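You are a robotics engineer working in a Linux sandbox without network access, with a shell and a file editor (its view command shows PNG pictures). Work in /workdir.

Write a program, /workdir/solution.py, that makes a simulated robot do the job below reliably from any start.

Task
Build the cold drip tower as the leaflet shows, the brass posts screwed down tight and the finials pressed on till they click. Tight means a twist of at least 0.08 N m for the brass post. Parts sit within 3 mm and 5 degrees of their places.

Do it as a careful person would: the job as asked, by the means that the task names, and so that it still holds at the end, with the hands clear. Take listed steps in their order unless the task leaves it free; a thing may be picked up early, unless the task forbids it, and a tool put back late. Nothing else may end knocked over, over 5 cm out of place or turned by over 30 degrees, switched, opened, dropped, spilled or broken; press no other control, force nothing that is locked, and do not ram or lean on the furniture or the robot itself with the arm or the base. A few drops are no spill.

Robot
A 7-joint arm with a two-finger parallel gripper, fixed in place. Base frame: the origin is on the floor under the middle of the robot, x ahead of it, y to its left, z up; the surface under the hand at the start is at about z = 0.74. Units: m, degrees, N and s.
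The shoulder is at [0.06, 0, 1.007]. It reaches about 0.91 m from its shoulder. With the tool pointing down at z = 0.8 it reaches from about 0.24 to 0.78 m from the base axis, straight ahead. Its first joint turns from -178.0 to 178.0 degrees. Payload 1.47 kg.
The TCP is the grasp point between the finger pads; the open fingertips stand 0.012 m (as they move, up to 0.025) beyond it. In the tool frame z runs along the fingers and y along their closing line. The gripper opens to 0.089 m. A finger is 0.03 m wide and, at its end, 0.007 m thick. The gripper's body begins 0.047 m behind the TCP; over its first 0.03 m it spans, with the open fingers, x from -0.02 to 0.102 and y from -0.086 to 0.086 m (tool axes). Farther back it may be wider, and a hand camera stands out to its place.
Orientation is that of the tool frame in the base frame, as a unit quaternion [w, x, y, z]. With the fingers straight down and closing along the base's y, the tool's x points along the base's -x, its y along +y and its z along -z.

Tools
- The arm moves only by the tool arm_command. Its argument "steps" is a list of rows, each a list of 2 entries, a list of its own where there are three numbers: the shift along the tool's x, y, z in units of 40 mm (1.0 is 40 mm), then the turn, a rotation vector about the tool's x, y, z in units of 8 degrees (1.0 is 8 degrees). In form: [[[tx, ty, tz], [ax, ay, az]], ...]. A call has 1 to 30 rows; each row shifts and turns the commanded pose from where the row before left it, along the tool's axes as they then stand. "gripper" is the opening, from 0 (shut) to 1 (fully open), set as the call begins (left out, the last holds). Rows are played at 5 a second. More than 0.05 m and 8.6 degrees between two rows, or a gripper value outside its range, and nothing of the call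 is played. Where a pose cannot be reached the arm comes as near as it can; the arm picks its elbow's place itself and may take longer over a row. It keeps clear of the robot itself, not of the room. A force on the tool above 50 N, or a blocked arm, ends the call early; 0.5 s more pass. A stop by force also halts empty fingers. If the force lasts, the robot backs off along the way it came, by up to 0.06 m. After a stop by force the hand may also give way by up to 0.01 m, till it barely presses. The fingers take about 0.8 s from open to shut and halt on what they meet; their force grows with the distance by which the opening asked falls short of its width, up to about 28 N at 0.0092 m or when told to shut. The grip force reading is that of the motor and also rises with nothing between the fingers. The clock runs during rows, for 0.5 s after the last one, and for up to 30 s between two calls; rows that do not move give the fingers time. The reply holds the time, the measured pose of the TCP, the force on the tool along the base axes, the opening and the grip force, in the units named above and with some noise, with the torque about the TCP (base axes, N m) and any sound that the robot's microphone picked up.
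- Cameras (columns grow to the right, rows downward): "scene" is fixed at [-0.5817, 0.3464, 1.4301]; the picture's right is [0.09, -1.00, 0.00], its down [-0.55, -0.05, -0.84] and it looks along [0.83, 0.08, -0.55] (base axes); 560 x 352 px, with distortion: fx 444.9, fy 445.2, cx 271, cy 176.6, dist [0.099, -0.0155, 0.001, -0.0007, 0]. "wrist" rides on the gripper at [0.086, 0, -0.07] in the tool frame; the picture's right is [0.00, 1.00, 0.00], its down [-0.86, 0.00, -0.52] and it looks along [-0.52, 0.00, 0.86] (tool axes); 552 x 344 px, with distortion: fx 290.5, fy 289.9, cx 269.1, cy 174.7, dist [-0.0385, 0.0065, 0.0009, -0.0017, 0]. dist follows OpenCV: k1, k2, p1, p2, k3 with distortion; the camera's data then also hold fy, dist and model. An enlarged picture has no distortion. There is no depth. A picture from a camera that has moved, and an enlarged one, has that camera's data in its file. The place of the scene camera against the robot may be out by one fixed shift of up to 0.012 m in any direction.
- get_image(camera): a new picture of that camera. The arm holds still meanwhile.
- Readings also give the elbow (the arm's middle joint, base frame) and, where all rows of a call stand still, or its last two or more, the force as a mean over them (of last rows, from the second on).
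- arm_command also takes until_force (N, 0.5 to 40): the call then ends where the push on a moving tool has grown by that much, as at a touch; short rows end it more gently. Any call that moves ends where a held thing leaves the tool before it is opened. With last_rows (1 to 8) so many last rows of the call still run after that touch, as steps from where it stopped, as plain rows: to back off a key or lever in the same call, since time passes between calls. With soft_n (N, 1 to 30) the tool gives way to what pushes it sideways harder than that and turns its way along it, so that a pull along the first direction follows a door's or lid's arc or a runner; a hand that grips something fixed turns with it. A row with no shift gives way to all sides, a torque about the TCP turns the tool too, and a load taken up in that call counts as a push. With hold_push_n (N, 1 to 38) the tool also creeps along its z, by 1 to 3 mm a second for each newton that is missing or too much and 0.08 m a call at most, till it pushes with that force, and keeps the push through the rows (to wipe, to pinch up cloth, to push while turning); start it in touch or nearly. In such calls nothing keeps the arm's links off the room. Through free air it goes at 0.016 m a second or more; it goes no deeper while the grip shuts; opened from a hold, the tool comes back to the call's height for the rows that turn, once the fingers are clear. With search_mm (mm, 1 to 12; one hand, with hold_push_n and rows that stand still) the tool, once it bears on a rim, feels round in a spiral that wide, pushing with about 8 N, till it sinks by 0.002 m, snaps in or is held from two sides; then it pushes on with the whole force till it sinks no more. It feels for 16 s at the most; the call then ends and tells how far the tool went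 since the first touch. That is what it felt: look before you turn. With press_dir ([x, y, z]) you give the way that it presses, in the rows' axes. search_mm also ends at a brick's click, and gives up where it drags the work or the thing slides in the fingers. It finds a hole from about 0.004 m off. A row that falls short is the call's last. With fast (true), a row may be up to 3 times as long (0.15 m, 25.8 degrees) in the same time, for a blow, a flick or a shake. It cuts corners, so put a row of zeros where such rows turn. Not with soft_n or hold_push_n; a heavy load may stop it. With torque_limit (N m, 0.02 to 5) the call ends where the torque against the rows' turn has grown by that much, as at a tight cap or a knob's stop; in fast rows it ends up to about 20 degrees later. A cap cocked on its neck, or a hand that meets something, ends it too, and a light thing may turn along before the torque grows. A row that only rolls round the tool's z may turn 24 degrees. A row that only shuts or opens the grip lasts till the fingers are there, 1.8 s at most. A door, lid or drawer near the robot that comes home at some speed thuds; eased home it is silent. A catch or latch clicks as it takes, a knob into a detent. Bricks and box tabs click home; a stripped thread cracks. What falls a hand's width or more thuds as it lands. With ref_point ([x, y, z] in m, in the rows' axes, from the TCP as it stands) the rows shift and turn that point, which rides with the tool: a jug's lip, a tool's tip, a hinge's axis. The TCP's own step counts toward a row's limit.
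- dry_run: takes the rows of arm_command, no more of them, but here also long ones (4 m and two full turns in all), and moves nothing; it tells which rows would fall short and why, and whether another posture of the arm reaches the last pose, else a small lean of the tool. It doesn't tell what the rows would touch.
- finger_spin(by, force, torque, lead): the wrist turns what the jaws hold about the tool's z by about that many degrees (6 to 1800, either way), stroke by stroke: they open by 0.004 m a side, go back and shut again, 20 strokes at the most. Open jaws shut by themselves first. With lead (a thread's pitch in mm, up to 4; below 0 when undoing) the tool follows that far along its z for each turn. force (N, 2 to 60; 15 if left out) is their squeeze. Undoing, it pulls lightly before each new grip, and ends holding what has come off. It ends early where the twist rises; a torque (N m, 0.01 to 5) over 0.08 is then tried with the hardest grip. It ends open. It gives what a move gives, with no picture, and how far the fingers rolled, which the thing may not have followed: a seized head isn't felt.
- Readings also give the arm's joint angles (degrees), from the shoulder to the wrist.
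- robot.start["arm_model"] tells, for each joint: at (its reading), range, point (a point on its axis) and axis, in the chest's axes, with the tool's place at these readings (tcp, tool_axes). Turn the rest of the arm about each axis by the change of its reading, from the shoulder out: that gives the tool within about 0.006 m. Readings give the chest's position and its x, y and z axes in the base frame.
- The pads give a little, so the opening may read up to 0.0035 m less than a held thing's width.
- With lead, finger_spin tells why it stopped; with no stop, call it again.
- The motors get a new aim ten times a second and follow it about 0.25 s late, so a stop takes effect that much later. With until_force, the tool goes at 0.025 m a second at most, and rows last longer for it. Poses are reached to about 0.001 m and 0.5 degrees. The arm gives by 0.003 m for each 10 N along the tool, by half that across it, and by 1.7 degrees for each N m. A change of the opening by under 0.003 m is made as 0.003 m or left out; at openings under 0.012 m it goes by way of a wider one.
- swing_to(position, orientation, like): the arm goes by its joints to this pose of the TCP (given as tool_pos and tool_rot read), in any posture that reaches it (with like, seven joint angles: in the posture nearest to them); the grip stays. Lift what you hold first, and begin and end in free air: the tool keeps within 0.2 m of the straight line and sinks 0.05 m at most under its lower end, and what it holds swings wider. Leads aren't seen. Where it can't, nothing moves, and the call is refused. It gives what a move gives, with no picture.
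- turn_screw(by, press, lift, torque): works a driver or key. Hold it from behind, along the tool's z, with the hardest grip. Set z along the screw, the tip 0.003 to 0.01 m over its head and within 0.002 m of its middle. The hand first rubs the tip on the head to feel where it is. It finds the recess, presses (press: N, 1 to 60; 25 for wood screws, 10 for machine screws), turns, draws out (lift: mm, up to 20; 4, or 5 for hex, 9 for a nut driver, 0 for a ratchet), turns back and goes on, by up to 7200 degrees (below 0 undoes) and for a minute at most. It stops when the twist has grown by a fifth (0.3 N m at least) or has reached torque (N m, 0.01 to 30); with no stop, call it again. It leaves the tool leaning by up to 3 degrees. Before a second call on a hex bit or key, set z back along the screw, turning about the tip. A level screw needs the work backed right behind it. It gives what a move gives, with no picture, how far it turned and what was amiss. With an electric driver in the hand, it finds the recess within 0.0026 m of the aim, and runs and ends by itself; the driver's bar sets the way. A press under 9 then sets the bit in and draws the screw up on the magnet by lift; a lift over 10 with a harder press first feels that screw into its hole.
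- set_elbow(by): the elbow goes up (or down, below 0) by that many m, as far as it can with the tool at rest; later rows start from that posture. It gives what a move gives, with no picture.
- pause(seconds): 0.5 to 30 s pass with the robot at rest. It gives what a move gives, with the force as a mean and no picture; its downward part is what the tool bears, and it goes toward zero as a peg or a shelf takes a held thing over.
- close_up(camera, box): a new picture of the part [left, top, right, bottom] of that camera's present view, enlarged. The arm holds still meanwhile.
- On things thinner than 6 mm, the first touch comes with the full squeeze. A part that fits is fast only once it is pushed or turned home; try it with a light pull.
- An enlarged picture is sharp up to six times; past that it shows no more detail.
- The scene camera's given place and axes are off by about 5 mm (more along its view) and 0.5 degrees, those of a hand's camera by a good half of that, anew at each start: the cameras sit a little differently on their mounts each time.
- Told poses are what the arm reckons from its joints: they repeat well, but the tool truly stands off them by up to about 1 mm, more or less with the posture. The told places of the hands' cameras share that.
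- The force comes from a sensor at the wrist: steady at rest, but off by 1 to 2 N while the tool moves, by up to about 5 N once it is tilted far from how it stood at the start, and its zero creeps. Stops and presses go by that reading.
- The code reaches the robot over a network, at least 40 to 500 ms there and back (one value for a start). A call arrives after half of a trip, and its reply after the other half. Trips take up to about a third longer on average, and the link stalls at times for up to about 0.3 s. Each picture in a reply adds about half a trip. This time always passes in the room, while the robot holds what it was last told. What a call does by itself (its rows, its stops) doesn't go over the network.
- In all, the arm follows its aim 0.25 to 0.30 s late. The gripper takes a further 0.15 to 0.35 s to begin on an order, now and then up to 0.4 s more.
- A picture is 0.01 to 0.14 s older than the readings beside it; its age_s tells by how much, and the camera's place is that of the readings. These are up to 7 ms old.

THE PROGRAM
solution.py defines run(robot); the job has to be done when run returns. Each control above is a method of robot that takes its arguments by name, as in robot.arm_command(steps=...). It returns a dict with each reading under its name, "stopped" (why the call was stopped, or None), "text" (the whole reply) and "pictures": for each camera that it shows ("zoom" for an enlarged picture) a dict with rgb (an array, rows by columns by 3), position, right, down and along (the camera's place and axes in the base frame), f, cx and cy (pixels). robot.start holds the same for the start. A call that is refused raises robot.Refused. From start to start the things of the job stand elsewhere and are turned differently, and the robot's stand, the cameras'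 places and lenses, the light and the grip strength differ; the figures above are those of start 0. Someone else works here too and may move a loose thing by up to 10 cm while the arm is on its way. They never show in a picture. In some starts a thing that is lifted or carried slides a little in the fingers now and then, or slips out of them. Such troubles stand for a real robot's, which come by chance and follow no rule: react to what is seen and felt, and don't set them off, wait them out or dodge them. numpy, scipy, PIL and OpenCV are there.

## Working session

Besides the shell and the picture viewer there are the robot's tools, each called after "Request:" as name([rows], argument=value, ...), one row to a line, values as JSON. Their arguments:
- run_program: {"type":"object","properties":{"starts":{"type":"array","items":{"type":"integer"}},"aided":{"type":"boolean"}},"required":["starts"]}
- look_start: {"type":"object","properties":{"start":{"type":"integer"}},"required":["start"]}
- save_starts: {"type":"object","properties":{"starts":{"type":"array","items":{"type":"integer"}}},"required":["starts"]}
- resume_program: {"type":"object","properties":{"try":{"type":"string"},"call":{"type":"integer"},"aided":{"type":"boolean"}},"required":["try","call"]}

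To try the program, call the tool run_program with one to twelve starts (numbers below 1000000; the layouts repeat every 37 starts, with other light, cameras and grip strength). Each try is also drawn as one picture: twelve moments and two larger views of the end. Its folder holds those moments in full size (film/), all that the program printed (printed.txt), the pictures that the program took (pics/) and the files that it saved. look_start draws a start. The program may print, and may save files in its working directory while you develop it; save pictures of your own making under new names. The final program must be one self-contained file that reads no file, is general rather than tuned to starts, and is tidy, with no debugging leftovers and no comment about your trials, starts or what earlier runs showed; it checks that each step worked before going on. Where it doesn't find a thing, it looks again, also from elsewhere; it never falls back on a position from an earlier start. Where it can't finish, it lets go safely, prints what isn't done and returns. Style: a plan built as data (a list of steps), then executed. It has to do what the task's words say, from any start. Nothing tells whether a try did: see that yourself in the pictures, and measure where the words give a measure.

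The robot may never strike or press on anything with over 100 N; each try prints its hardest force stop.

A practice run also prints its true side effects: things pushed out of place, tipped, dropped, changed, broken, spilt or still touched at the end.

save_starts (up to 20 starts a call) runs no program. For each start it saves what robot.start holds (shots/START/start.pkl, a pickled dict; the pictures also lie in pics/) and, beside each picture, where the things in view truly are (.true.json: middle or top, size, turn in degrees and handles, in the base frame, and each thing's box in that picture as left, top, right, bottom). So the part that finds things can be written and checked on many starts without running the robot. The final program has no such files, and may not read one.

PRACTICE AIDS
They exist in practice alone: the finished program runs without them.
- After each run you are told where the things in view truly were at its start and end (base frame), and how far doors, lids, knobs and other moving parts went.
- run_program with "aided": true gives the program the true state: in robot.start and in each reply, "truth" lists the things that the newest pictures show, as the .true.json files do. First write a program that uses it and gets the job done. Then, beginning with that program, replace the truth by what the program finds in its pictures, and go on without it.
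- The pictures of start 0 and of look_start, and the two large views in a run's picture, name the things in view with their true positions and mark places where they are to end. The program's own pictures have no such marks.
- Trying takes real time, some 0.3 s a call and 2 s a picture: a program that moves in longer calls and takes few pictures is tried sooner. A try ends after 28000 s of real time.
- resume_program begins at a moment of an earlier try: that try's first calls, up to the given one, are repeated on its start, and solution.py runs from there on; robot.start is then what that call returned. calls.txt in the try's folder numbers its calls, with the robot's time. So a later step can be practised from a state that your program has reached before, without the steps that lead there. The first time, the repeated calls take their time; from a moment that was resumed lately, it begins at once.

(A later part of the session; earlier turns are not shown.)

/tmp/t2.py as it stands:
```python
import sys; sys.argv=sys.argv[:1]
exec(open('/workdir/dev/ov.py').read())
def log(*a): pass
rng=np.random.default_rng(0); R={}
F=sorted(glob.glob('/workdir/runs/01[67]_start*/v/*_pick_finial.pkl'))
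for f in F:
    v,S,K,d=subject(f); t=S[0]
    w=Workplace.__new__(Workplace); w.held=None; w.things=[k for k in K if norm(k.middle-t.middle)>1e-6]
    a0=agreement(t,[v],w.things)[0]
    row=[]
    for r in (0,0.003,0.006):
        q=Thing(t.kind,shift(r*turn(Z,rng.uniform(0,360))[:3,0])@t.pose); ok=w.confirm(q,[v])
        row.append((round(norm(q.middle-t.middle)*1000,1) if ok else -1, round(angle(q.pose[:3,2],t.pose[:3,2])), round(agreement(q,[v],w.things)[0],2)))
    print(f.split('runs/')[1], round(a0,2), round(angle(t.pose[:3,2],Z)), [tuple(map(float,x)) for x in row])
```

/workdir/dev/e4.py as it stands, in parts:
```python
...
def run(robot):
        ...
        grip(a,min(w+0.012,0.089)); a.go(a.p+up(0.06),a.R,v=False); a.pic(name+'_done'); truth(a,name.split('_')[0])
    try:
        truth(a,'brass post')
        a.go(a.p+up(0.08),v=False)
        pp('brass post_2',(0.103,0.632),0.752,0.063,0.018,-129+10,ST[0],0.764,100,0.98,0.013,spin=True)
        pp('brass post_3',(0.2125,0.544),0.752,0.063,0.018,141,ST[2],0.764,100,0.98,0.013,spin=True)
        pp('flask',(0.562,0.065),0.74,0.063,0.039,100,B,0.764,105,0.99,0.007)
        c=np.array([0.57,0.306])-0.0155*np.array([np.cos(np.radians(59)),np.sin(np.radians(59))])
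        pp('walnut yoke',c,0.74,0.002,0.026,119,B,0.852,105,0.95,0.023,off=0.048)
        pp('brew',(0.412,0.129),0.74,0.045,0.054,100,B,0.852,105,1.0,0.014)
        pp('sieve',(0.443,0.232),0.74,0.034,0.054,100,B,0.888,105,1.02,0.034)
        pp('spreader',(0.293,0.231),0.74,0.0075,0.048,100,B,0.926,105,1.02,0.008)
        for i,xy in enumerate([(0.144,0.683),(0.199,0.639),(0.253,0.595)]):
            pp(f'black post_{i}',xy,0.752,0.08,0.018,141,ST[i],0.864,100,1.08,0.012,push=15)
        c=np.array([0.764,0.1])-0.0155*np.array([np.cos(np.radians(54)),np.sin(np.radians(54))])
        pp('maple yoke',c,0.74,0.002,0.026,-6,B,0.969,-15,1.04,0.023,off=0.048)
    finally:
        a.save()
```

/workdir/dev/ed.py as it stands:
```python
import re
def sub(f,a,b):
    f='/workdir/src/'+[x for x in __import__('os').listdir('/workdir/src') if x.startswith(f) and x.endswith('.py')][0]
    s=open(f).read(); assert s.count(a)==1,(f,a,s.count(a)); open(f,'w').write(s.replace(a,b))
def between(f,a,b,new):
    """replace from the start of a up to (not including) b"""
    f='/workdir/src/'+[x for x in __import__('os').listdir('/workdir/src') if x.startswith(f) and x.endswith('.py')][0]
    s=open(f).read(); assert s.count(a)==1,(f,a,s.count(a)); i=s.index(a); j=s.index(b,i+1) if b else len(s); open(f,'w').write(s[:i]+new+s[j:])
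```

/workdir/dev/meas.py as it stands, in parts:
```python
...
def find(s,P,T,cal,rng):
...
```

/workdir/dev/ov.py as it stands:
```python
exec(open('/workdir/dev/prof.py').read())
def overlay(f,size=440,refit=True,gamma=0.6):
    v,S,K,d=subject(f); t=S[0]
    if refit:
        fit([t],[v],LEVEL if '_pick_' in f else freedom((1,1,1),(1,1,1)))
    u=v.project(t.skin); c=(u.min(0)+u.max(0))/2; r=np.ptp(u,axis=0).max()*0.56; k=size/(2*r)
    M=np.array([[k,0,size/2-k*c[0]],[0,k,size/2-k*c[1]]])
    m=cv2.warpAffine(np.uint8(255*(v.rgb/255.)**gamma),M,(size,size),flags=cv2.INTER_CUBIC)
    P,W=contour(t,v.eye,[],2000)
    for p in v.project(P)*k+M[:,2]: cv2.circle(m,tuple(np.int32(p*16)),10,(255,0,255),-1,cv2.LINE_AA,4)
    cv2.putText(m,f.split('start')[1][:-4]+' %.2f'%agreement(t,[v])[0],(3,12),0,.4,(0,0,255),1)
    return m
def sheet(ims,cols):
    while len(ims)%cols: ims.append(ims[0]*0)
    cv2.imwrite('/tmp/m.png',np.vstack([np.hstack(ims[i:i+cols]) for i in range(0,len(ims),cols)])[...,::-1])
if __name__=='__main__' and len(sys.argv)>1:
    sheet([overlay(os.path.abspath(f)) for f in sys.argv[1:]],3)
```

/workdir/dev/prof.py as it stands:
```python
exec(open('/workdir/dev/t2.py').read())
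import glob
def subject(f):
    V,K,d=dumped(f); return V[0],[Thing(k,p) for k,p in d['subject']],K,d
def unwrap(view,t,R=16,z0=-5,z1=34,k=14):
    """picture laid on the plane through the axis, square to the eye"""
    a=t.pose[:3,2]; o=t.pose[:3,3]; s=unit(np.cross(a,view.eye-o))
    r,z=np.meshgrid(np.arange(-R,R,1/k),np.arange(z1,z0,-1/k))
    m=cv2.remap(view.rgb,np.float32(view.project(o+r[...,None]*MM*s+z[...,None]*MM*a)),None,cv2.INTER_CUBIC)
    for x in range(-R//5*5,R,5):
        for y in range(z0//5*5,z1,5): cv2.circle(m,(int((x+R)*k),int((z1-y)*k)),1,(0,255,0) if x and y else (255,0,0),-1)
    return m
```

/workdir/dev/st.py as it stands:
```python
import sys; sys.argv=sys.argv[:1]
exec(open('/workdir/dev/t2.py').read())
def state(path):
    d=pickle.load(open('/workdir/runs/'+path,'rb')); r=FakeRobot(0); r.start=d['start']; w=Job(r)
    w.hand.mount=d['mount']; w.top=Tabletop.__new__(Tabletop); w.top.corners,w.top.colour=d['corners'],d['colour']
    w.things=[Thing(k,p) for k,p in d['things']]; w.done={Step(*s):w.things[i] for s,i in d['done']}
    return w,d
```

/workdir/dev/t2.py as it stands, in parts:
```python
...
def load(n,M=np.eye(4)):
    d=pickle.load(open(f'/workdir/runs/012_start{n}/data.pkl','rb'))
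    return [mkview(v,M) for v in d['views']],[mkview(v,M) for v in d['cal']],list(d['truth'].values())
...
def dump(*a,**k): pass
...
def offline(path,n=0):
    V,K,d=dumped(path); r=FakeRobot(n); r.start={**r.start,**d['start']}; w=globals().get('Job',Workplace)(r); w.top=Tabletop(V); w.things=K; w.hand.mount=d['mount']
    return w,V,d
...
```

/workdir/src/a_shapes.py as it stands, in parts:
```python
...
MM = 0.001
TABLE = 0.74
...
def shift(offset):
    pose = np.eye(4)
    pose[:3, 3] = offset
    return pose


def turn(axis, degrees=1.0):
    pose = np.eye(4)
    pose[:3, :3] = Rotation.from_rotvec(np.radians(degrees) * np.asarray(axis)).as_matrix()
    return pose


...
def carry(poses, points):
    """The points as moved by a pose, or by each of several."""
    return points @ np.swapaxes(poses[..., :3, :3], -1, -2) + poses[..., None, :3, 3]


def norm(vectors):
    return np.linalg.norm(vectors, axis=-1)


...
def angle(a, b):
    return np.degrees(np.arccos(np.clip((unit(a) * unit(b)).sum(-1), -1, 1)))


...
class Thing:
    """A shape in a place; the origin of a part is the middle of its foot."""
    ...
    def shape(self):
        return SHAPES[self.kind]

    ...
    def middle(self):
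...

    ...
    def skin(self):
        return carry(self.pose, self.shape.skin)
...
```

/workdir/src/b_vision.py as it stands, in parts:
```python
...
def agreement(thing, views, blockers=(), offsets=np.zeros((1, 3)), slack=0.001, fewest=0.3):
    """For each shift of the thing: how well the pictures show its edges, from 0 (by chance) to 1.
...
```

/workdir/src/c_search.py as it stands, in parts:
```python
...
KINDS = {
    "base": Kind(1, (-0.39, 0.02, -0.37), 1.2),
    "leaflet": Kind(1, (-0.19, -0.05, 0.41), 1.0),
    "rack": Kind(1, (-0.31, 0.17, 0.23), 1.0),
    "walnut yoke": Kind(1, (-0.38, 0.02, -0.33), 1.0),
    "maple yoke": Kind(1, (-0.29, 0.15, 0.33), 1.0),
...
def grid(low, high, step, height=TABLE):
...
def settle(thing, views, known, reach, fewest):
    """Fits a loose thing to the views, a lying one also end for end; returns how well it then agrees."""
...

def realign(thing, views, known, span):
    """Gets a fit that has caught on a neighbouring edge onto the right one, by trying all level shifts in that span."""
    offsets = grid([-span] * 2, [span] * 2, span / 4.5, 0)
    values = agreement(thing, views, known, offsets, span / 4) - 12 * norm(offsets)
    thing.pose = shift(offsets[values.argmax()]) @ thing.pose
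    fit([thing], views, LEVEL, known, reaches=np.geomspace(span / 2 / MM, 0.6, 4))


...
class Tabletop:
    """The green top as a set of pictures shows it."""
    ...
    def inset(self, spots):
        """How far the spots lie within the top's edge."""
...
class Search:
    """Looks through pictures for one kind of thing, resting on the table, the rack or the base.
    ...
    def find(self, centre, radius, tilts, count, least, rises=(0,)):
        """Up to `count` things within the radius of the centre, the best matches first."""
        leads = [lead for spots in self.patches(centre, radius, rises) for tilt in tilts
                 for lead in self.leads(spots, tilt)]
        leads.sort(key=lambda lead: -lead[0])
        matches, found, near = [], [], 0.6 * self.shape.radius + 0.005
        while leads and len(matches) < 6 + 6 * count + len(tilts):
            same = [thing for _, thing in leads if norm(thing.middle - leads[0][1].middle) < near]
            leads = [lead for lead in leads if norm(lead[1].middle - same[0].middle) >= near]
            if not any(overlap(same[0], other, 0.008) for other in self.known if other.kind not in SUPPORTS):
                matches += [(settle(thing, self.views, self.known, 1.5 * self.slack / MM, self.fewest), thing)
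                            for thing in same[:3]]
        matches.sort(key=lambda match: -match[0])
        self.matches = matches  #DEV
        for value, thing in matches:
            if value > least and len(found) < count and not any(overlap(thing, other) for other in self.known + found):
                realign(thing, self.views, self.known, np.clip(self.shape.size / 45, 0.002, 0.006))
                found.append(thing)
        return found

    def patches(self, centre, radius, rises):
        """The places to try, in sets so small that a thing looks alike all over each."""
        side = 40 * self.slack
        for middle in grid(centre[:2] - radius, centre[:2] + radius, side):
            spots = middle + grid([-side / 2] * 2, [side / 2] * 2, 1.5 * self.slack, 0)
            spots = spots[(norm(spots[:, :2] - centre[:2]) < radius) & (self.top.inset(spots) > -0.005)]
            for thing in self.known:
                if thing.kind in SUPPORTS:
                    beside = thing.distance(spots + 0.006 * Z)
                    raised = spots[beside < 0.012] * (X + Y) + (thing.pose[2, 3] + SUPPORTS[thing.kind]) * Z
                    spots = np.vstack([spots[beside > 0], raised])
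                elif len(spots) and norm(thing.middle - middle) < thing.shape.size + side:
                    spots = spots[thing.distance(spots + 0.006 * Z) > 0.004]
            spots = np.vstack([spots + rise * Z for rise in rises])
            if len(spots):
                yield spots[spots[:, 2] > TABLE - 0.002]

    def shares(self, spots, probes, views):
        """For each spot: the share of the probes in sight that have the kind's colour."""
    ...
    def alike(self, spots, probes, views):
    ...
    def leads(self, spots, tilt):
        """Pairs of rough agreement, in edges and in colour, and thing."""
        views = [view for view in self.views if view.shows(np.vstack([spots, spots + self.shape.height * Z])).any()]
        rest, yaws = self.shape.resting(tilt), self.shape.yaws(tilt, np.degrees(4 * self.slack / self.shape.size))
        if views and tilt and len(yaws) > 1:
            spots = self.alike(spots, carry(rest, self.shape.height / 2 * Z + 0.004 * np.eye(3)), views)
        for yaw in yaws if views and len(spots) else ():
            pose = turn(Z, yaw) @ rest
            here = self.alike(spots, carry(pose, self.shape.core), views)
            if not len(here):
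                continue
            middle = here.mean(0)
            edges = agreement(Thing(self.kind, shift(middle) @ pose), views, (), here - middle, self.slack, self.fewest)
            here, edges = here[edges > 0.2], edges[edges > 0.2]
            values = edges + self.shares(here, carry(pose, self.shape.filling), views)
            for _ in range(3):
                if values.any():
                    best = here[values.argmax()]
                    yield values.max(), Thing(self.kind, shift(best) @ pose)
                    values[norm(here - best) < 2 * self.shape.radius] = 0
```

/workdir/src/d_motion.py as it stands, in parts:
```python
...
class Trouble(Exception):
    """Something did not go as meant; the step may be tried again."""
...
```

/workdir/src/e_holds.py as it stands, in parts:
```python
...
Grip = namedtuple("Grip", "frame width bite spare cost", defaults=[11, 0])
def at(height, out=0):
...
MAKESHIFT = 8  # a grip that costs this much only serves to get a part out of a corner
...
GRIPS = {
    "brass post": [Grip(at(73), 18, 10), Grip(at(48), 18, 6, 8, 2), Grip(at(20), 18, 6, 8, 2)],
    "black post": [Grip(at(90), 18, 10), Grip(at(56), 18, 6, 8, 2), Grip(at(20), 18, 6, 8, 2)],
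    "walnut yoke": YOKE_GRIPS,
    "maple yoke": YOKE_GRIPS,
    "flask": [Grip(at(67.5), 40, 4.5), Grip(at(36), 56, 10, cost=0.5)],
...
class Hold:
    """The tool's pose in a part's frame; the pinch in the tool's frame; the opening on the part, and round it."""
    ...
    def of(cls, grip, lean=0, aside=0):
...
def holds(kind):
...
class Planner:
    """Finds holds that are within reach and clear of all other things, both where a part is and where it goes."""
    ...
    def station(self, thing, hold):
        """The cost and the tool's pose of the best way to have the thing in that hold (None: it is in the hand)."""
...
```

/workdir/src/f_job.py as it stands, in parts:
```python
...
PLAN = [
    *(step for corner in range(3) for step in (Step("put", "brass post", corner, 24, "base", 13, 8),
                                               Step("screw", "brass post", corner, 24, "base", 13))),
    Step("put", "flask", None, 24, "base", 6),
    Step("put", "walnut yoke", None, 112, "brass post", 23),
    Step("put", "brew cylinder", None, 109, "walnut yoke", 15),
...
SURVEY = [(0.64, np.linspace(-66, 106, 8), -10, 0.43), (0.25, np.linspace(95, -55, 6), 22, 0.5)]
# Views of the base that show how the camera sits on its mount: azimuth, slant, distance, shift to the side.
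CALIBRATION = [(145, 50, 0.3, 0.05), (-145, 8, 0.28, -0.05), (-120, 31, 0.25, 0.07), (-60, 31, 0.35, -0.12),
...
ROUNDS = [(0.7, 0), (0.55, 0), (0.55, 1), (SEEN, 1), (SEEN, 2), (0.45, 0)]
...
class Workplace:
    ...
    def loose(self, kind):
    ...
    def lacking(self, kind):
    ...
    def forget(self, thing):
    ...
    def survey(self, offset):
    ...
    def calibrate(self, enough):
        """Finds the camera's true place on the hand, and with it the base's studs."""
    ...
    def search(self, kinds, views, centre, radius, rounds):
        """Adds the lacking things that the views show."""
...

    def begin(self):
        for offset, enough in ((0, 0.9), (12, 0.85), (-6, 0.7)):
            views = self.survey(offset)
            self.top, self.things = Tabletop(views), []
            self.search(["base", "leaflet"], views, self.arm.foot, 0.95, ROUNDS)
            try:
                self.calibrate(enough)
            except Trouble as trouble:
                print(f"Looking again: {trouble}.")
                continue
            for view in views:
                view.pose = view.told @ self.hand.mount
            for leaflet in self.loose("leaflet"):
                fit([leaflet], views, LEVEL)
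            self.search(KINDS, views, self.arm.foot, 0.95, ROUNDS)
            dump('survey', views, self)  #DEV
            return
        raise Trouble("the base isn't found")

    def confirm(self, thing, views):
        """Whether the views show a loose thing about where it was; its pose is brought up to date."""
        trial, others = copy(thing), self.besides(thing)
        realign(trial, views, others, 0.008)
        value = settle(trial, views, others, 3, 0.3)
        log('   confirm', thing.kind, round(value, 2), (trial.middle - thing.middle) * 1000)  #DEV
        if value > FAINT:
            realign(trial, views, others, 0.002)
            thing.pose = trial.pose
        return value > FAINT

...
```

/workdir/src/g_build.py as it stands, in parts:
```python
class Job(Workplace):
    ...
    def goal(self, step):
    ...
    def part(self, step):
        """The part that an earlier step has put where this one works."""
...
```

```bash
cd /workdir; cat > /tmp/b.py <<'E'
import sys; sys.argv=sys.argv[:1]
exec(open('/workdir/dev/ov.py').read())
import re
seen={}
for f in sorted(glob.glob('/workdir/runs/*/survey.pkl')): seen[int(re.findall(r'start(\d+)',f)[0])]=f
out=[]
for n,f in sorted(seen.items()):
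    try: w,V,d=offline(f,0)
    except Exception as e: print(n,'ERR',e); continue
    row=f'{n}:'
    for k in('base','leaflet','rack'):
        for t in w.loose(k):
            s=Search(k,V,w.top,[]); sh=s.shares(np.zeros((1,3)),carry(t.pose,t.shape.filling),s.views)[0]
            row+=f' {k[0]} {agreement(t,V)[0]:.2f}/{sh:.2f}'
            if k=='leaflet': row+=f'/in{w.top.inset(t.skin).min()*100:.0f}/r{norm(t.middle[:2]):.2f}/a{angle(t.pose[:3,1],t.middle*(X+Y)):.0f}'
    out.append(row)
for i in range(0,len(out),2): print(' | '.join(out[i:i+2]))
pickle.dump(seen,open('/workdir/dev/surveys.pkl','wb'))
E
python3 /tmp/b.py | sed 's/0\././g'
```

```text
0: b .95/.86 l .72/.82/in2/r.78/a8 r .88/.73 | 1: b .94/.84 l .73/.73/in7/r.64/a13 r .84/.87
2: b .95/.90 l .74/.79/in4/r.71/a3 r .89/.88 | 3: b .94/.82 l .74/.84/in7/r.75/a6 r .85/.76
4: b .95/.90 l .73/.79/in4/r.71/a5 r .85/.88 | 5: b .93/.86 l .77/.80/in6/r.70/a6 r .89/.87
6: b .93/.91 l .78/.78/in3/r.75/a22 r .87/.89 | 7: b .94/.91 l .70/.78/in5/r.67/a21 r .81/.84
8: b .94/.87 l .76/.84/in10/r.62/a3 r .88/.85 | 9: b .93/.84 l .73/.79/in1/r.78/a12 r .79/.64
10: b .89/.87 l .61/.74/in3/r.80/a14 r .86/.92 | 11: b .93/.89 l .81/.79/in2/r.68/a10 r .84/.89
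12: b .91/.88 l .60/.74/in4/r.78/a10 r .89/.88 | 13: b .94/.80 l .75/.86/in6/r.76/a1 r .77/.84
14: b .95/.86 l .72/.81/in2/r.72/a7 r .79/.90 | 15: b .93/.83 l .73/.81/in4/r.76/a13 r .87/.68
16: b .94/.87 l .76/.81/in3/r.72/a4 r .80/.88 | 17: b .94/.89 l .75/.79/in6/r.79/a15 r .87/.89
18: b .94/.88 l .70/.79/in4/r.76/a30 r .86/.87 | 19: b .94/.88 l .79/.84/in1/r.69/a3 r .88/.86
20: b .92/.81 l .71/.83/in6/r.74/a10 r .88/.91 | 23: b .93/.85 l .68/.80/in10/r.62/a6 r .87/.89
24: b .92/.84 l .52/.98/in-19/r.86/a25 | 37: b .95/.80 l .59/.83/in2/r.79/a6 r .87/.85
38: b .94/.85 l .70/.76/in7/r.65/a13 r .85/.87 | 39: b .94/.87 l .59/.71/in4/r.71/a3 r .89/.87
40: b .95/.84 l .64/.80/in6/r.76/a5 r .87/.86 | 41: b .90/.88 l .66/.76/in3/r.71/a5 r .84/.87
42: b .94/.90 l .79/.84/in6/r.70/a6 r .89/.88 | 43: b .95/.90 l .71/.81/in3/r.75/a22 r .87/.89
44: b .94/.87 l .78/.79/in5/r.67/a21 r .82/.84 | 45: b .95/.89 l .63/.78/in9/r.62/a5 r .88/.84
46: b .94/.86 l .73/.80/in2/r.78/a12 r .79/.86 | 47: b .95/.78 l .63/.83/in-2/r.81/a15 r .87/.82
48: b .94/.84 l .82/.79/in2/r.68/a9 r .87/.89 | 49: b .92/.85 l .72/.76/in4/r.79/a9 r .89/.85
50: b .95/.82 l .71/.85/in6/r.76/a1 r .85/.85 | 51: b .95/.87 l .73/.82/in2/r.72/a6 r .83/.88
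52: b .95/.84 l .73/.84/in4/r.76/a13 r .89/.80 | 53: b .95/.91 l .76/.81/in3/r.72/a4 r .87/.90
54: b .93/.88 l .57/.81/in5/r.80/a15 r .85/.90 | 55: b .94/.88 l .69/.79/in3/r.76/a30 r .85/.87
56: b .93/.89 l .82/.80/in2/r.69/a2 r .88/.88 | 74: b .94/.85 l .68/.84/in2/r.78/a7 r .87/.86
75: b .94/.86 l .62/.81/in7/r.65/a13 r .84/.87 | 76: b .92/.89 l .57/.76/in4/r.71/a3 r .87/.88
77: b .95/.79 l .74/.81/in7/r.75/a5 r .86/.77 | 78: b .94/.89 l .72/.76/in4/r.71/a5 r .84/.86
79: b .95/.86 l .81/.84/in6/r.70/a6 r .89/.88 | 80: b .93/.90 l .77/.75/in3/r.75/a22 r .87/.89
81: b .95/.88 l .78/.72/in5/r.67/a20 r .82/.85
```

```bash
cd /workdir; cat > /tmp/e.py <<'E'
exec(open('/workdir/dev/ed.py').read())
sub('c','''def realign(thing, views, known, span):''','''def home_in(thing, views, span):
    """Brings a large thing close to its edges by trying all level shifts and turns in a span that shrinks."""
    while span > 0.004:
        offsets, pivot = grid([-span] * 2, [span] * 2, span / 3.5, 0), thing.skin.mean(0)
        poses = [shift(pivot) @ turn(Z, yaw) @ shift(-pivot) @ thing.pose
                 for yaw in np.degrees(np.linspace(-1.6, 1.6, 5) * span / thing.shape.size)]
        values = np.array([agreement(Thing(thing.kind, pose), views, (), offsets, span / 3.5) for pose in poses])
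        turned, shifted = np.unravel_index(values.argmax(), values.shape)
        thing.pose, span = shift(offsets[shifted]) @ poses[turned], 0.5 * span


def realign(thing, views, known, span):''')
sub('c','''                matches += [(settle(thing, self.views, self.known, 1.5 * self.slack / MM, self.fewest), thing)
                            for thing in same[:3]]
''','''                matches += [(self.match(thing), thing) for thing in same[:3]]
''')
sub('c','''    def patches(self, centre, radius, rises):''','''    def match(self, thing):
        """Fits a lead to the views; returns how well it then agrees."""
        if self.shape.period:
            home_in(thing, self.views, 2.2 * self.slack)
        return settle(thing, self.views, self.known, 3 if self.shape.period else 1.5 * self.slack / MM, self.fewest)

    def patches(self, centre, radius, rises):''')
sub('c','''            here = self.alike(spots, carry(pose, self.shape.core), views)
''','''            core = carry(pose, self.shape.core)
            here = self.alike(spots[self.top.inset(spots[:, None] + core).min(1) > -0.03], core, views)
''')
E
python3 /tmp/e.py
cat > dev/bigtest.py <<'E'
import sys; A2=sys.argv[1:]; sys.argv=sys.argv[:1]
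exec(open('/workdir/dev/ov.py').read())
S=pickle.load(open('/workdir/dev/surveys.pkl','rb'))
for n in map(int,A2):
    w,V,d=offline(S[n],0); old=w.things; row=f'{n}:'; t0=time.time()
    for kind,raw in (('base',1),('leaflet',1),('leaflet',0),('rack',0),('walnut yoke',0),('maple yoke',0)):
        for v in V: v.pose=v.told if raw else v.told@d['mount']
        s=Search(kind,V,w.top,[] if kind=='base' else [w.base]); f=s.find(w.arm.foot,.95,[0],1,.3)
        o=[t for t in old if t.kind==kind]
        rival=max([v for v,t in s.matches if f and norm(t.middle-f[0].middle)>.05],default=0)
        row+=f" {kind[0]} {s.matches[0][0]:.2f}/{rival:.2f}/{norm(o[0].middle-f[0].middle)*1000 if o and f else -1:.0f}"
    print(row.replace('0.','.'),round(time.time()-t0),'s',flush=True)
E
(python3 dev/bigtest.py 24 47 54 76 &  python3 dev/bigtest.py 10 12 37 39; wait)
```

```text
24: b .59/.07/3 l .65/.36/842 l .73/.42/843 r .89/.41/-1 w .89/.19/0 m .85/.20/0 83 s
10: b .85/.08/2 l .76/.46/9 l .76/.46/10 r .86/.42/0 w .85/.16/2 m .86/.23/0 85 s
12: b .80/.14/2 l .74/.41/7 l .74/.44/8 r .89/.42/0 w .88/.18/2 m .87/.18/0 90 s
47: b .74/.18/3 l .69/.33/4 l .70/.35/7 r .87/.50/0 w .90/.22/0 m .87/.24/0 98 s
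37: b .90/.18/2 l .74/.41/5 l .74/.45/7 r .87/.40/0 w .88/.12/0 m .88/.27/0 83 s
54: b .73/.14/4 l .65/.18/4 l .68/.24/7 r .85/.37/0 w .89/.16/0 m .87/.20/0 110 s
39: b .64/.16/2 l .61/.28/4 l .74/.26/5 r .89/.55/0 w .89/.11/0 m .88/.24/0 94 s
76: b .67/.16/5 l .73/.23/1 l .73/.22/5 r .88/.48/0 w .87/.17/0 m .88/.19/0 72 s
```

```bash
cd /workdir; cat > /tmp/e.py <<'E'
exec(open('/workdir/dev/ed.py').read())
between('f','    def begin(self):','    def confirm(self','''    def find_base(self):
        """Surveys the table till the base is seen clearly; returns the survey's views, with the camera's true place."""
        for offset, enough in ((0, 0.9), (12, 0.85), (-6, 0.7)):
            views = self.survey(offset)
            self.top, self.things = Tabletop(views), []
            self.search(["base", "leaflet"], views, self.arm.foot, WHOLE_TABLE, [(0.3, 0)])
            try:
                self.calibrate(enough)
            except Trouble as trouble:
                print(f"Looking again: {trouble}.")
                continue
            for view in views:
                view.pose = view.told @ self.hand.mount
            return views
        raise Trouble("the base isn't found")

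    def begin(self):
        """Finds all things; if one isn't seen clearly, it starts anew with more views."""
        views = self.find_base()
        for leaflet in self.loose("leaflet"):
            if Search("leaflet", views, self.top, [self.base]).match(leaflet) < 0.6:
                self.forget(leaflet)
        self.search(KINDS, views, self.arm.foot, WHOLE_TABLE, ROUNDS[:2])
        if lacking := [kind for kind in KINDS if self.lacking(kind)]:
            print(f"Looking again for: {', '.join(lacking)}.")
            views += self.survey(6)
            self.things = [self.base]
            self.search(KINDS, views, self.arm.foot, WHOLE_TABLE, ROUNDS)
        dump('survey', views, self)  #DEV

''')
sub('f','# Views of the base that','WHOLE_TABLE = 0.95\n# Views of the base that')
sub('g','self.arm.foot, 0.95, ROUNDS','self.arm.foot, WHOLE_TABLE, ROUNDS')
E
python3 /tmp/e.py
cat > dev/reach.py <<'E'
exec(open('/workdir/dev/st.py').read())
w,d=state('028_start23/s/'+sorted(os.listdir('/workdir/runs/028_start23/s'))[0])
w2,_=state('028_start24/s/132.pkl'); print('false post inset',w2.top.inset(np.array([.9575,-.1465,.74])), w2.arm.foot,w.arm.foot)
for x,y in ((.36,0),(.51,-.14),(.56,.01),(.56,-.14),(.61,-.14)):
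    w.things=[Thing('base',shift([x,y,TABLE])),Thing('leaflet',shift([x+.22,y,TABLE])@turn(Z,-90))]; w.done={}; row=[]
    for st in PLAN:
        g=w.goal(st); pl=Planner(w.arm,w.things)
        if st.action=='put':
            H=[h for h in holds(st.kind) if h.cost<MAKESHIFT and (st.kind=='finial' or angle(h.pose[:3,2],-Z)<50)][::1+2*(st.kind=='finial')]
            R=[pl.station(g,h) for h in H]; ok=[r for r in R if r[1] is not None]
            row.append(f"{st.kind[:4]} {len(ok)}/{len(H)}"+('' if any(angle(r[1][:3,2],-Z)<1 for r in ok) else '!'))
            w.things.append(g); w.done[st]=g
        else:
            p=w.part(st); h=Hold.of(GRIPS[st.kind][0]) if st.action=='screw' else Hold.of(Grip(at(37),0,0,0))
            row.append(f"{st.action[0].upper()} {pl.station(p,h)[0]:.1f}")
    print((x,y),', '.join(row),flush=True)
E
python3 dev/reach.py; python3 - <<'E'
import glob,pickle,numpy as np
S=pickle.load(open('/workdir/dev/surveys.pkl','rb')); P=set()
for n,f in S.items():
    p=pickle.load(open(f,'rb'))['things'][0][1]; b=p[:2,3]; c=np.sqrt(.5)
    P.add(tuple(np.round([c*(b[0]+b[1]),c*(b[1]-b[0])],2).tolist())+(45,) if b[1]>.15 else tuple(np.round(b,2).tolist()))
print(sorted(P))
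E
```

```text
false post inset -0.00989957432351734 [0.0601 0.0002 0.74  ] [0.0601 0.0002 0.74  ]
(0.36, 0) bras 53/55, S 0.3, bras 47/55!, S inf, bras 47/55!, S inf, flas 17/38!, waln 18/28, brew 21/21, siev 15/23, spre 3/21, blac 42/42, blac 42/42, blac 42/42, mapl 28/28, fini 15/24, P 0.0, fini 15/24, P 0.0, fini 15/24, P 0.0, valv 3/21, wate 21/21, lid 13/32
(0.51, -0.14) bras 53/55, S 0.0, bras 53/55, S 0.0, bras 53/55, S 0.0, flas 23/38, waln 28/28, brew 21/21, siev 15/23, spre 3/21, blac 42/42, blac 42/42, blac 42/42, mapl 28/28, fini 15/24, P 0.0, fini 15/24, P 0.0, fini 15/24, P 0.0, valv 3/21, wate 21/21, lid 13/32
(0.56, 0.01) bras 53/55, S 0.0, bras 53/55, S 0.0, bras 53/55, S 0.0, flas 23/38, waln 28/28, brew 21/21, siev 15/23, spre 3/21, blac 42/42, blac 42/42, blac 42/42, mapl 28/28, fini 15/24, P inf, fini 15/24, P 0.0, fini 15/24, P 0.0, valv 3/21, wate 21/21, lid 12/32
(0.56, -0.14) bras 53/55, S 0.0, bras 53/55, S 0.0, bras 53/55, S 0.0, flas 23/38, waln 28/28, brew 21/21, siev 15/23, spre 3/21, blac 42/42, blac 42/42, blac 42/42, mapl 28/28, fini 14/24!, P inf, fini 15/24, P 0.0, fini 15/24, P 0.0, valv 3/21, wate 21/21, lid 10/32!
(0.61, -0.14) bras 53/55, S 0.0, bras 53/55, S 0.0, bras 53/55, S 0.0, flas 23/38, waln 28/28, brew 21/21, siev 15/23, spre 3/21, blac 38/42!, blac 42/42, blac 42/42, mapl 26/28, fini 14/24!, P inf, fini 15/24, P 0.0, fini 15/24, P inf, valv 3/21, wate 18/21!, lid 10/32!
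[(0.41, -0.14), (0.41, 0.01), (0.41, 0.06), (0.46, -0.14), (0.46, -0.09), (0.46, -0.04), (0.46, 0.01), (0.51, -0.14, 45), (0.51, -0.09, 45), (0.51, -0.04, 45), (0.51, 0.01, 45), (0.71, -0.01)]
```

```bash
cd /workdir && ls && wc -l src/*.py && cat build.sh && cat src/e_holds.py
```

```text
__pycache__
build.sh
dev
mont.py
pics
runs
shots
solution.py
src
start0
  298 src/a_shapes.py
  234 src/b_vision.py
  247 src/c_search.py
  221 src/d_motion.py
  235 src/e_holds.py
  314 src/f_job.py
  375 src/g_build.py
   14 src/h_run.py
 1938 total
#!/bin/bash
# usage: build.sh [dev files...]   (no args: final)
cd /workdir
if [ $# -eq 0 ]; then cat src/*.py | grep -v '#DEV' > solution.py; else cat src/*.py dev/hooks.py "$@" > solution.py; fi
python3 -m py_compile solution.py && wc -l solution.py


# ---------------------------------------------------------------- choosing how to hold a part

# A grip, in mm: where on the part the fingers close (along the frame's y), the width there, how far the
# fingertips pass that place, how much wider they open, and what it costs to choose it.
Grip = namedtuple("Grip", "frame width bite spare cost", defaults=[11, 0])


def at(height, out=0):
    return shift(np.array([out, 0, height]) * MM)


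MAKESHIFT = 8  # a grip that costs this much only serves to get a part out of a corner
YOKE_GRIPS = [Grip(at(7, 47), 26, 4), Grip(at(7, 47) @ turn(Z, 180), 26, 4)]
GRIPS = {
    "brass post": [Grip(at(73), 18, 10), Grip(at(48), 18, 6, 8, 2), Grip(at(20), 18, 6, 8, 2)],
    "black post": [Grip(at(90), 18, 10), Grip(at(56), 18, 6, 8, 2), Grip(at(20), 18, 6, 8, 2)],
    "walnut yoke": YOKE_GRIPS,
    "maple yoke": YOKE_GRIPS,
    "flask": [Grip(at(67.5), 40, 4.5), Grip(at(36), 56, 10, cost=0.5)],
    "brew cylinder": [Grip(at(56), 54, 11)],
    "sieve": [Grip(at(40), 54, 4), Grip(at(12), 44, 6, cost=2)],
    "spreader": [Grip(at(13.5), 48, 4)],
    "finial": [Grip(at(19), 21, 6), Grip(at(14.5) @ turn(X, 90), 29, 3.5, 7, MAKESHIFT),
               *(Grip(at(height) @ turn(X, side * slant), width, 3.5, 7, MAKESHIFT + 1)
                 for height, slant, width in ((12.2, 30, 27.8), (13, 60, 31.5)) for side in (-1, 1))],
    "valve": [Grip(at(36), 38, 4.5)],
    "water cylinder": [Grip(at(56), 58, 11)],
    "lid": [Grip(at(22), 20, 6), Grip(at(10), 58, 3.5, cost=0.5)],
}
BACK_OFF = 0.07


@dataclass(eq=False)
class Hold:
    """The tool's pose in a part's frame; the pinch in the tool's frame; the opening on the part, and round it."""
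    pose: np.ndarray
    pinch: np.ndarray
    width: float
    wide: float
    cost: float

    @classmethod
    def of(cls, grip, lean=0, aside=0):
        width, bite = grip.width * MM, grip.bite * MM * max(0.7, abs(np.cos(np.radians(lean))))
        pinch = shift([-aside * MM, 0, fingertip(width) - bite])
        pose = grip.frame @ turn(Y, lean) @ turn(X, 180) @ inverse(pinch)
        end_on = abs(np.cos(np.radians(angle(pose[:3, :3] @ (Z - X), Z)))) ** 8
        return cls(pose, pinch, width, width + grip.spare * MM, grip.cost + 0.06 * abs(aside) + 2 * end_on)

    @cached_property
    def balls(self):
        return np.vstack([hand_balls(self.width), hand_balls(self.wide)])

    def fits(self, shape):
        """Whether nothing but the pads touches the part."""
        balls = hand_balls(self.width)
        return (shape.distance(carry(self.pose, balls[:, :3])) - balls[:, 3]).min() > -0.0008

    def sunk(self, shape, down, width):
        """The hold after the part has slid that way, in the tool's frame, to a place of that width."""
        trials = [replace(self, pose=self.pose @ shift(-length * down), width=width, wide=width + 0.011)
                  for length in np.arange(0, 0.06, 0.001)]
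        return next((trial for trial in trials if trial.fits(shape)), trials[-1])


SHUT = Hold(np.eye(4), np.eye(4), 0, 0, 0)


@cache
def holds(kind):
    choice = [Hold.of(*variant) for variant in product(GRIPS[kind], range(-180, 180, 15), (0, -10, 10))]
    return [hold for hold in choice if hold.fits(SHAPES[kind])]


def twins(thing):
    """The poses that look like the thing's; for a lying thing, the first has its y axis level."""
    pose = thing.pose
    if not thing.shape.period and abs(pose[2, 2]) < 0.999:
        pose = pose @ turn(Z, np.degrees(np.arctan2(pose[2, 1], pose[2, 0])))
    return np.array([pose @ turn(Z, spin) for spin in range(0, 360, thing.shape.period or 10)])


def shortfall(values, enough):
    return ((1 - values / enough).clip(0) ** 2).sum(-1)


def tilt_cost(tools):
    return (angle(tools[:, :3, 2], -Z) / 35) ** 2


def pushers(part, way):
    """Poses of the shut hand just behind a part that is to be pushed that way, and their costs.

    The fingers must meet it below its middle, or they would wedge it against the table; the wider, the better.
    """
    foot, height = part.skin[:, 2].min(), np.ptp(part.skin[:, 2])
    frame = shift(np.r_[part.middle[:2], foot]) @ turn(Z, azimuth_of(way))
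    leans = [turn(turn(Z, side)[:3, 0], tilt) for tilt in (15, 30, 45, 60) for side in range(0, 360, 30)]
    backs = np.outer(np.arange(part.shape.size / 2 + 0.04, 0, -0.002), -way)
    balls, tools, costs = hand_balls(0), [], []
    for lean, roll in product([np.eye(4), *leans], range(0, 360, 30)):
        tool = lean @ turn(Z, roll) @ turn(X, 180)
        tool[2, 3] = 0.003 - carry(tool, balls[:, :3])[:, 2].min()
        points = carry(tool, balls[:, :3])
        front = points[points[:, 2] < max(height, 0.01), 0].max()
        sides = points[(points[:, 0] > front - 0.004) & (points[:, 2] < height / 2 + 0.003), 1]
        width = np.ptp(sides) if len(sides) else 0
        for aside in (aside for aside in (0, -0.01, 0.01) if abs(aside) < width / 2 - 0.004):
            placed = frame @ shift([-front, aside - sides.min() - width / 2, 0]) @ tool
            clear = (part.distance(carry(placed, balls[:, :3]) + backs[:, None]) - balls[:, 3]).min(1) > 0.003
            tools.append(shift(backs[clear.argmin() - 1]) @ placed)
            costs.append(40 * abs(aside) - 100 * width)
    return np.array(tools), np.array(costs)


Way = namedtuple("Way", "cost hold source grasp target release")
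Push = namedtuple("Push", "cost tool offset")


class Planner:
    """Finds holds that are within reach and clear of all other things, both where a part is and where it goes."""

    def __init__(self, arm, things):
        self.arm, self.things = arm, things
        self.station = cache(self.station)

    def costs(self, tools, hold, thing):
        """The cost of each pose of the tool, with the ways to it and from it; infinite where one is blocked."""
        obstacles = [other for other in self.things if other is not thing]
        backs = [shift(-share * BACK_OFF * Z) for share in (0.3, 0.65, 1)]
        paths = [tools @ back for back in backs] + [shift(rise * Z) @ tools for rise in (0.015, 0.04, 0.08, 0.14)]
        paths += [shift(rise * Z) @ paths[2] for rise in (0.04, 0.09)]
        costs, free = np.full(len(tools), np.inf), np.arange(len(tools))
        for poses in (tools[None], np.array([tools, *paths])):
            count = len(poses)
            joints, reached, gap = gaps(self.arm, poses[:, free].reshape(-1, 4, 4), hold.balls, obstacles)
            joints, gap = joints.reshape(count, len(free), 7), gap.reshape(count, len(free), -1).min(0)
            room = np.minimum(joints - Arm.LOWEST, Arm.HIGHEST - joints).min(0)
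            good = reached.reshape(count, -1).all(0) & (gap.min(1) > 0.0003) & (room[:, 6] > 180 - Arm.ROLL_LIMIT)
            values = (4 * shortfall(gap[:, :1], 0.003) + 3 * shortfall(gap[:, 1:], 0.012)
                      + 2 * shortfall(room[:, [0, 1, 3, 4, 5]], 15) + 0.5 * (joints[0, :, 6] / 160) ** 2)[good]
            free = free[good]
            if not len(free):
                return costs
        costs[free] = values + tilt_cost(tools[free])
        return costs

    def station(self, thing, hold):
        """The cost and the tool's pose of the best way to have the thing in that hold (None: it is in the hand)."""
        if thing is None:
            return 0, None
        tools = twins(thing) @ hold.pose
        tools = tools[tools[:, 2, 2] < 0.3]
        costs = self.costs(tools, hold, thing) if len(tools) else [np.inf]
        best = np.argmin(costs)
        return costs[best], tools[best] if np.isfinite(costs[best]) else None

    def transfer(self, sources, choice, targets):
        """The best way from one of the sources to one of the targets in one of the holds, or None."""
        def least(things, hold):
            return min(0 if thing is None else tilt_cost(twins(thing) @ hold.pose).min() for thing in things)

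        best = Way(np.inf, *[None] * 5)
        bounds = {hold: hold.cost + least(sources, hold) + least(targets, hold) for hold in choice if targets}
        for hold in sorted(bounds, key=bounds.get):
            if bounds[hold] > best.cost:
                break
            target = min(targets, key=lambda thing: self.station(thing, hold)[0])
            cost, release = self.station(target, hold)
            for source in sources if release is not None else ():
                more, grasp = self.station(source, hold)
                if hold.cost + cost + more < best.cost:
                    best = Way(hold.cost + cost + more, hold, source, grasp, target, release)
        return best if best.hold else None

    def way(self, sources, choice, goal, parkings):
        """The way to the goal, or to a parking place from which the part can go on in another hold; or None."""
        firm = [hold for hold in holds(goal.kind) if hold.cost < MAKESHIFT]
        if way := self.transfer(sources, [hold for hold in choice if hold.cost < MAKESHIFT], [goal]):
            return way
        choice = [hold for hold in choice if any(self.station(source, hold)[0] < np.inf for source in sources)]
        targets = [goal]
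        for _ in range(2):
            places = parkings[:]
            while way := self.transfer(sources, choice, places):
                if self.transfer([way.target], firm, targets):
                    return way
                places.remove(way.target)
            targets = [place for place in parkings if choice and self.transfer([place], firm, [goal])]
        return None

    def parkings(self, kind, top):
        """Poses in which a part could rest at the roomiest places of the table."""
        spots = grid(top.corners.min(0), top.corners.max(0), 0.02, TABLE + 0.01)
        room = np.min([1.4 * top.inset(spots), *(thing.distance(spots) - 0.15 * thing.shape.height
                                               for thing in self.things)], axis=0)
        room = room.clip(None, 0.09) - 0.3 * np.abs(norm(spots - self.arm.foot) - 0.47)
        shape, places = SHAPES[kind], []
        for _ in range(2):
            spot = spots[room.argmax()] - 0.01 * Z
            room[norm(spots - spot) < 0.15] = -1
            places += [Thing(kind, shift(spot) @ turn(Z, yaw) @ shape.resting(tilt))
                       for tilt in shape.stable_tilts[kind == "valve":] for yaw in shape.yaws(tilt, 45)]
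        return [place for place in places if not any(overlap(place, thing) for thing in self.things)]

    def gains(self, part, offsets, top):
        """How much more room the part has after each of a row of shifts; none from where it would meet something."""
        others = [thing for thing in self.things if thing is not part]
        places = spread_out(part.skin, 60) + offsets[:, None]
        distances = np.dstack([other.distance(places) for other in others])
        nearest = np.column_stack([distances.min(1), top.inset(places).min(1) - 0.05])
        free = np.minimum.accumulate((nearest > nearest[0].clip(None, 0.005) - 0.002).all(1))
        room = (distances - [0.15 * other.shape.height for other in others]).min(2).clip(None, 0.06).mean(1)
        return (room - room[0] - 0.06 * norm(offsets)) * free

    def push(self, part, top, tried):
        """The best straight push of a part into the open, unlike the ways tried before; or None."""
        pushes, others = [], [thing for thing in self.things if thing is not part]
        for azimuth in azimuth_of(part.pose[:3, 2]) + np.arange(0, 360, 10):
            way = turn(Z, azimuth)[:3, 0]
            offsets = np.outer(np.arange(0, 0.2, 0.01), way)
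            gains = self.gains(part, offsets, top)
            if gains.max() < 0.002:
                continue
            tools, costs = pushers(part, way)
            costs += self.costs(tools, SHUT, part) + 3 * sum(angle(way, earlier) < 25 for earlier in tried)
            for index in np.argsort(costs)[:min(12, np.isfinite(costs).sum())]:
                sweep = np.array([shift(offset) @ tools[index] for offset in offsets])
                joints, reached, gap = gaps(self.arm, sweep, SHUT.balls, others)
                free = np.minimum.accumulate(reached & (gap.min(1) > 0.0003) & (abs(joints[:, 6]) < Arm.ROLL_LIMIT))
                if gains[last := (gains * free).argmax()] > 0.002:
                    pushes.append(Push(costs[index] - 150 * gains[last], sweep[0], offsets[last]))
        return min(pushes, key=lambda push: push.cost, default=None)
```

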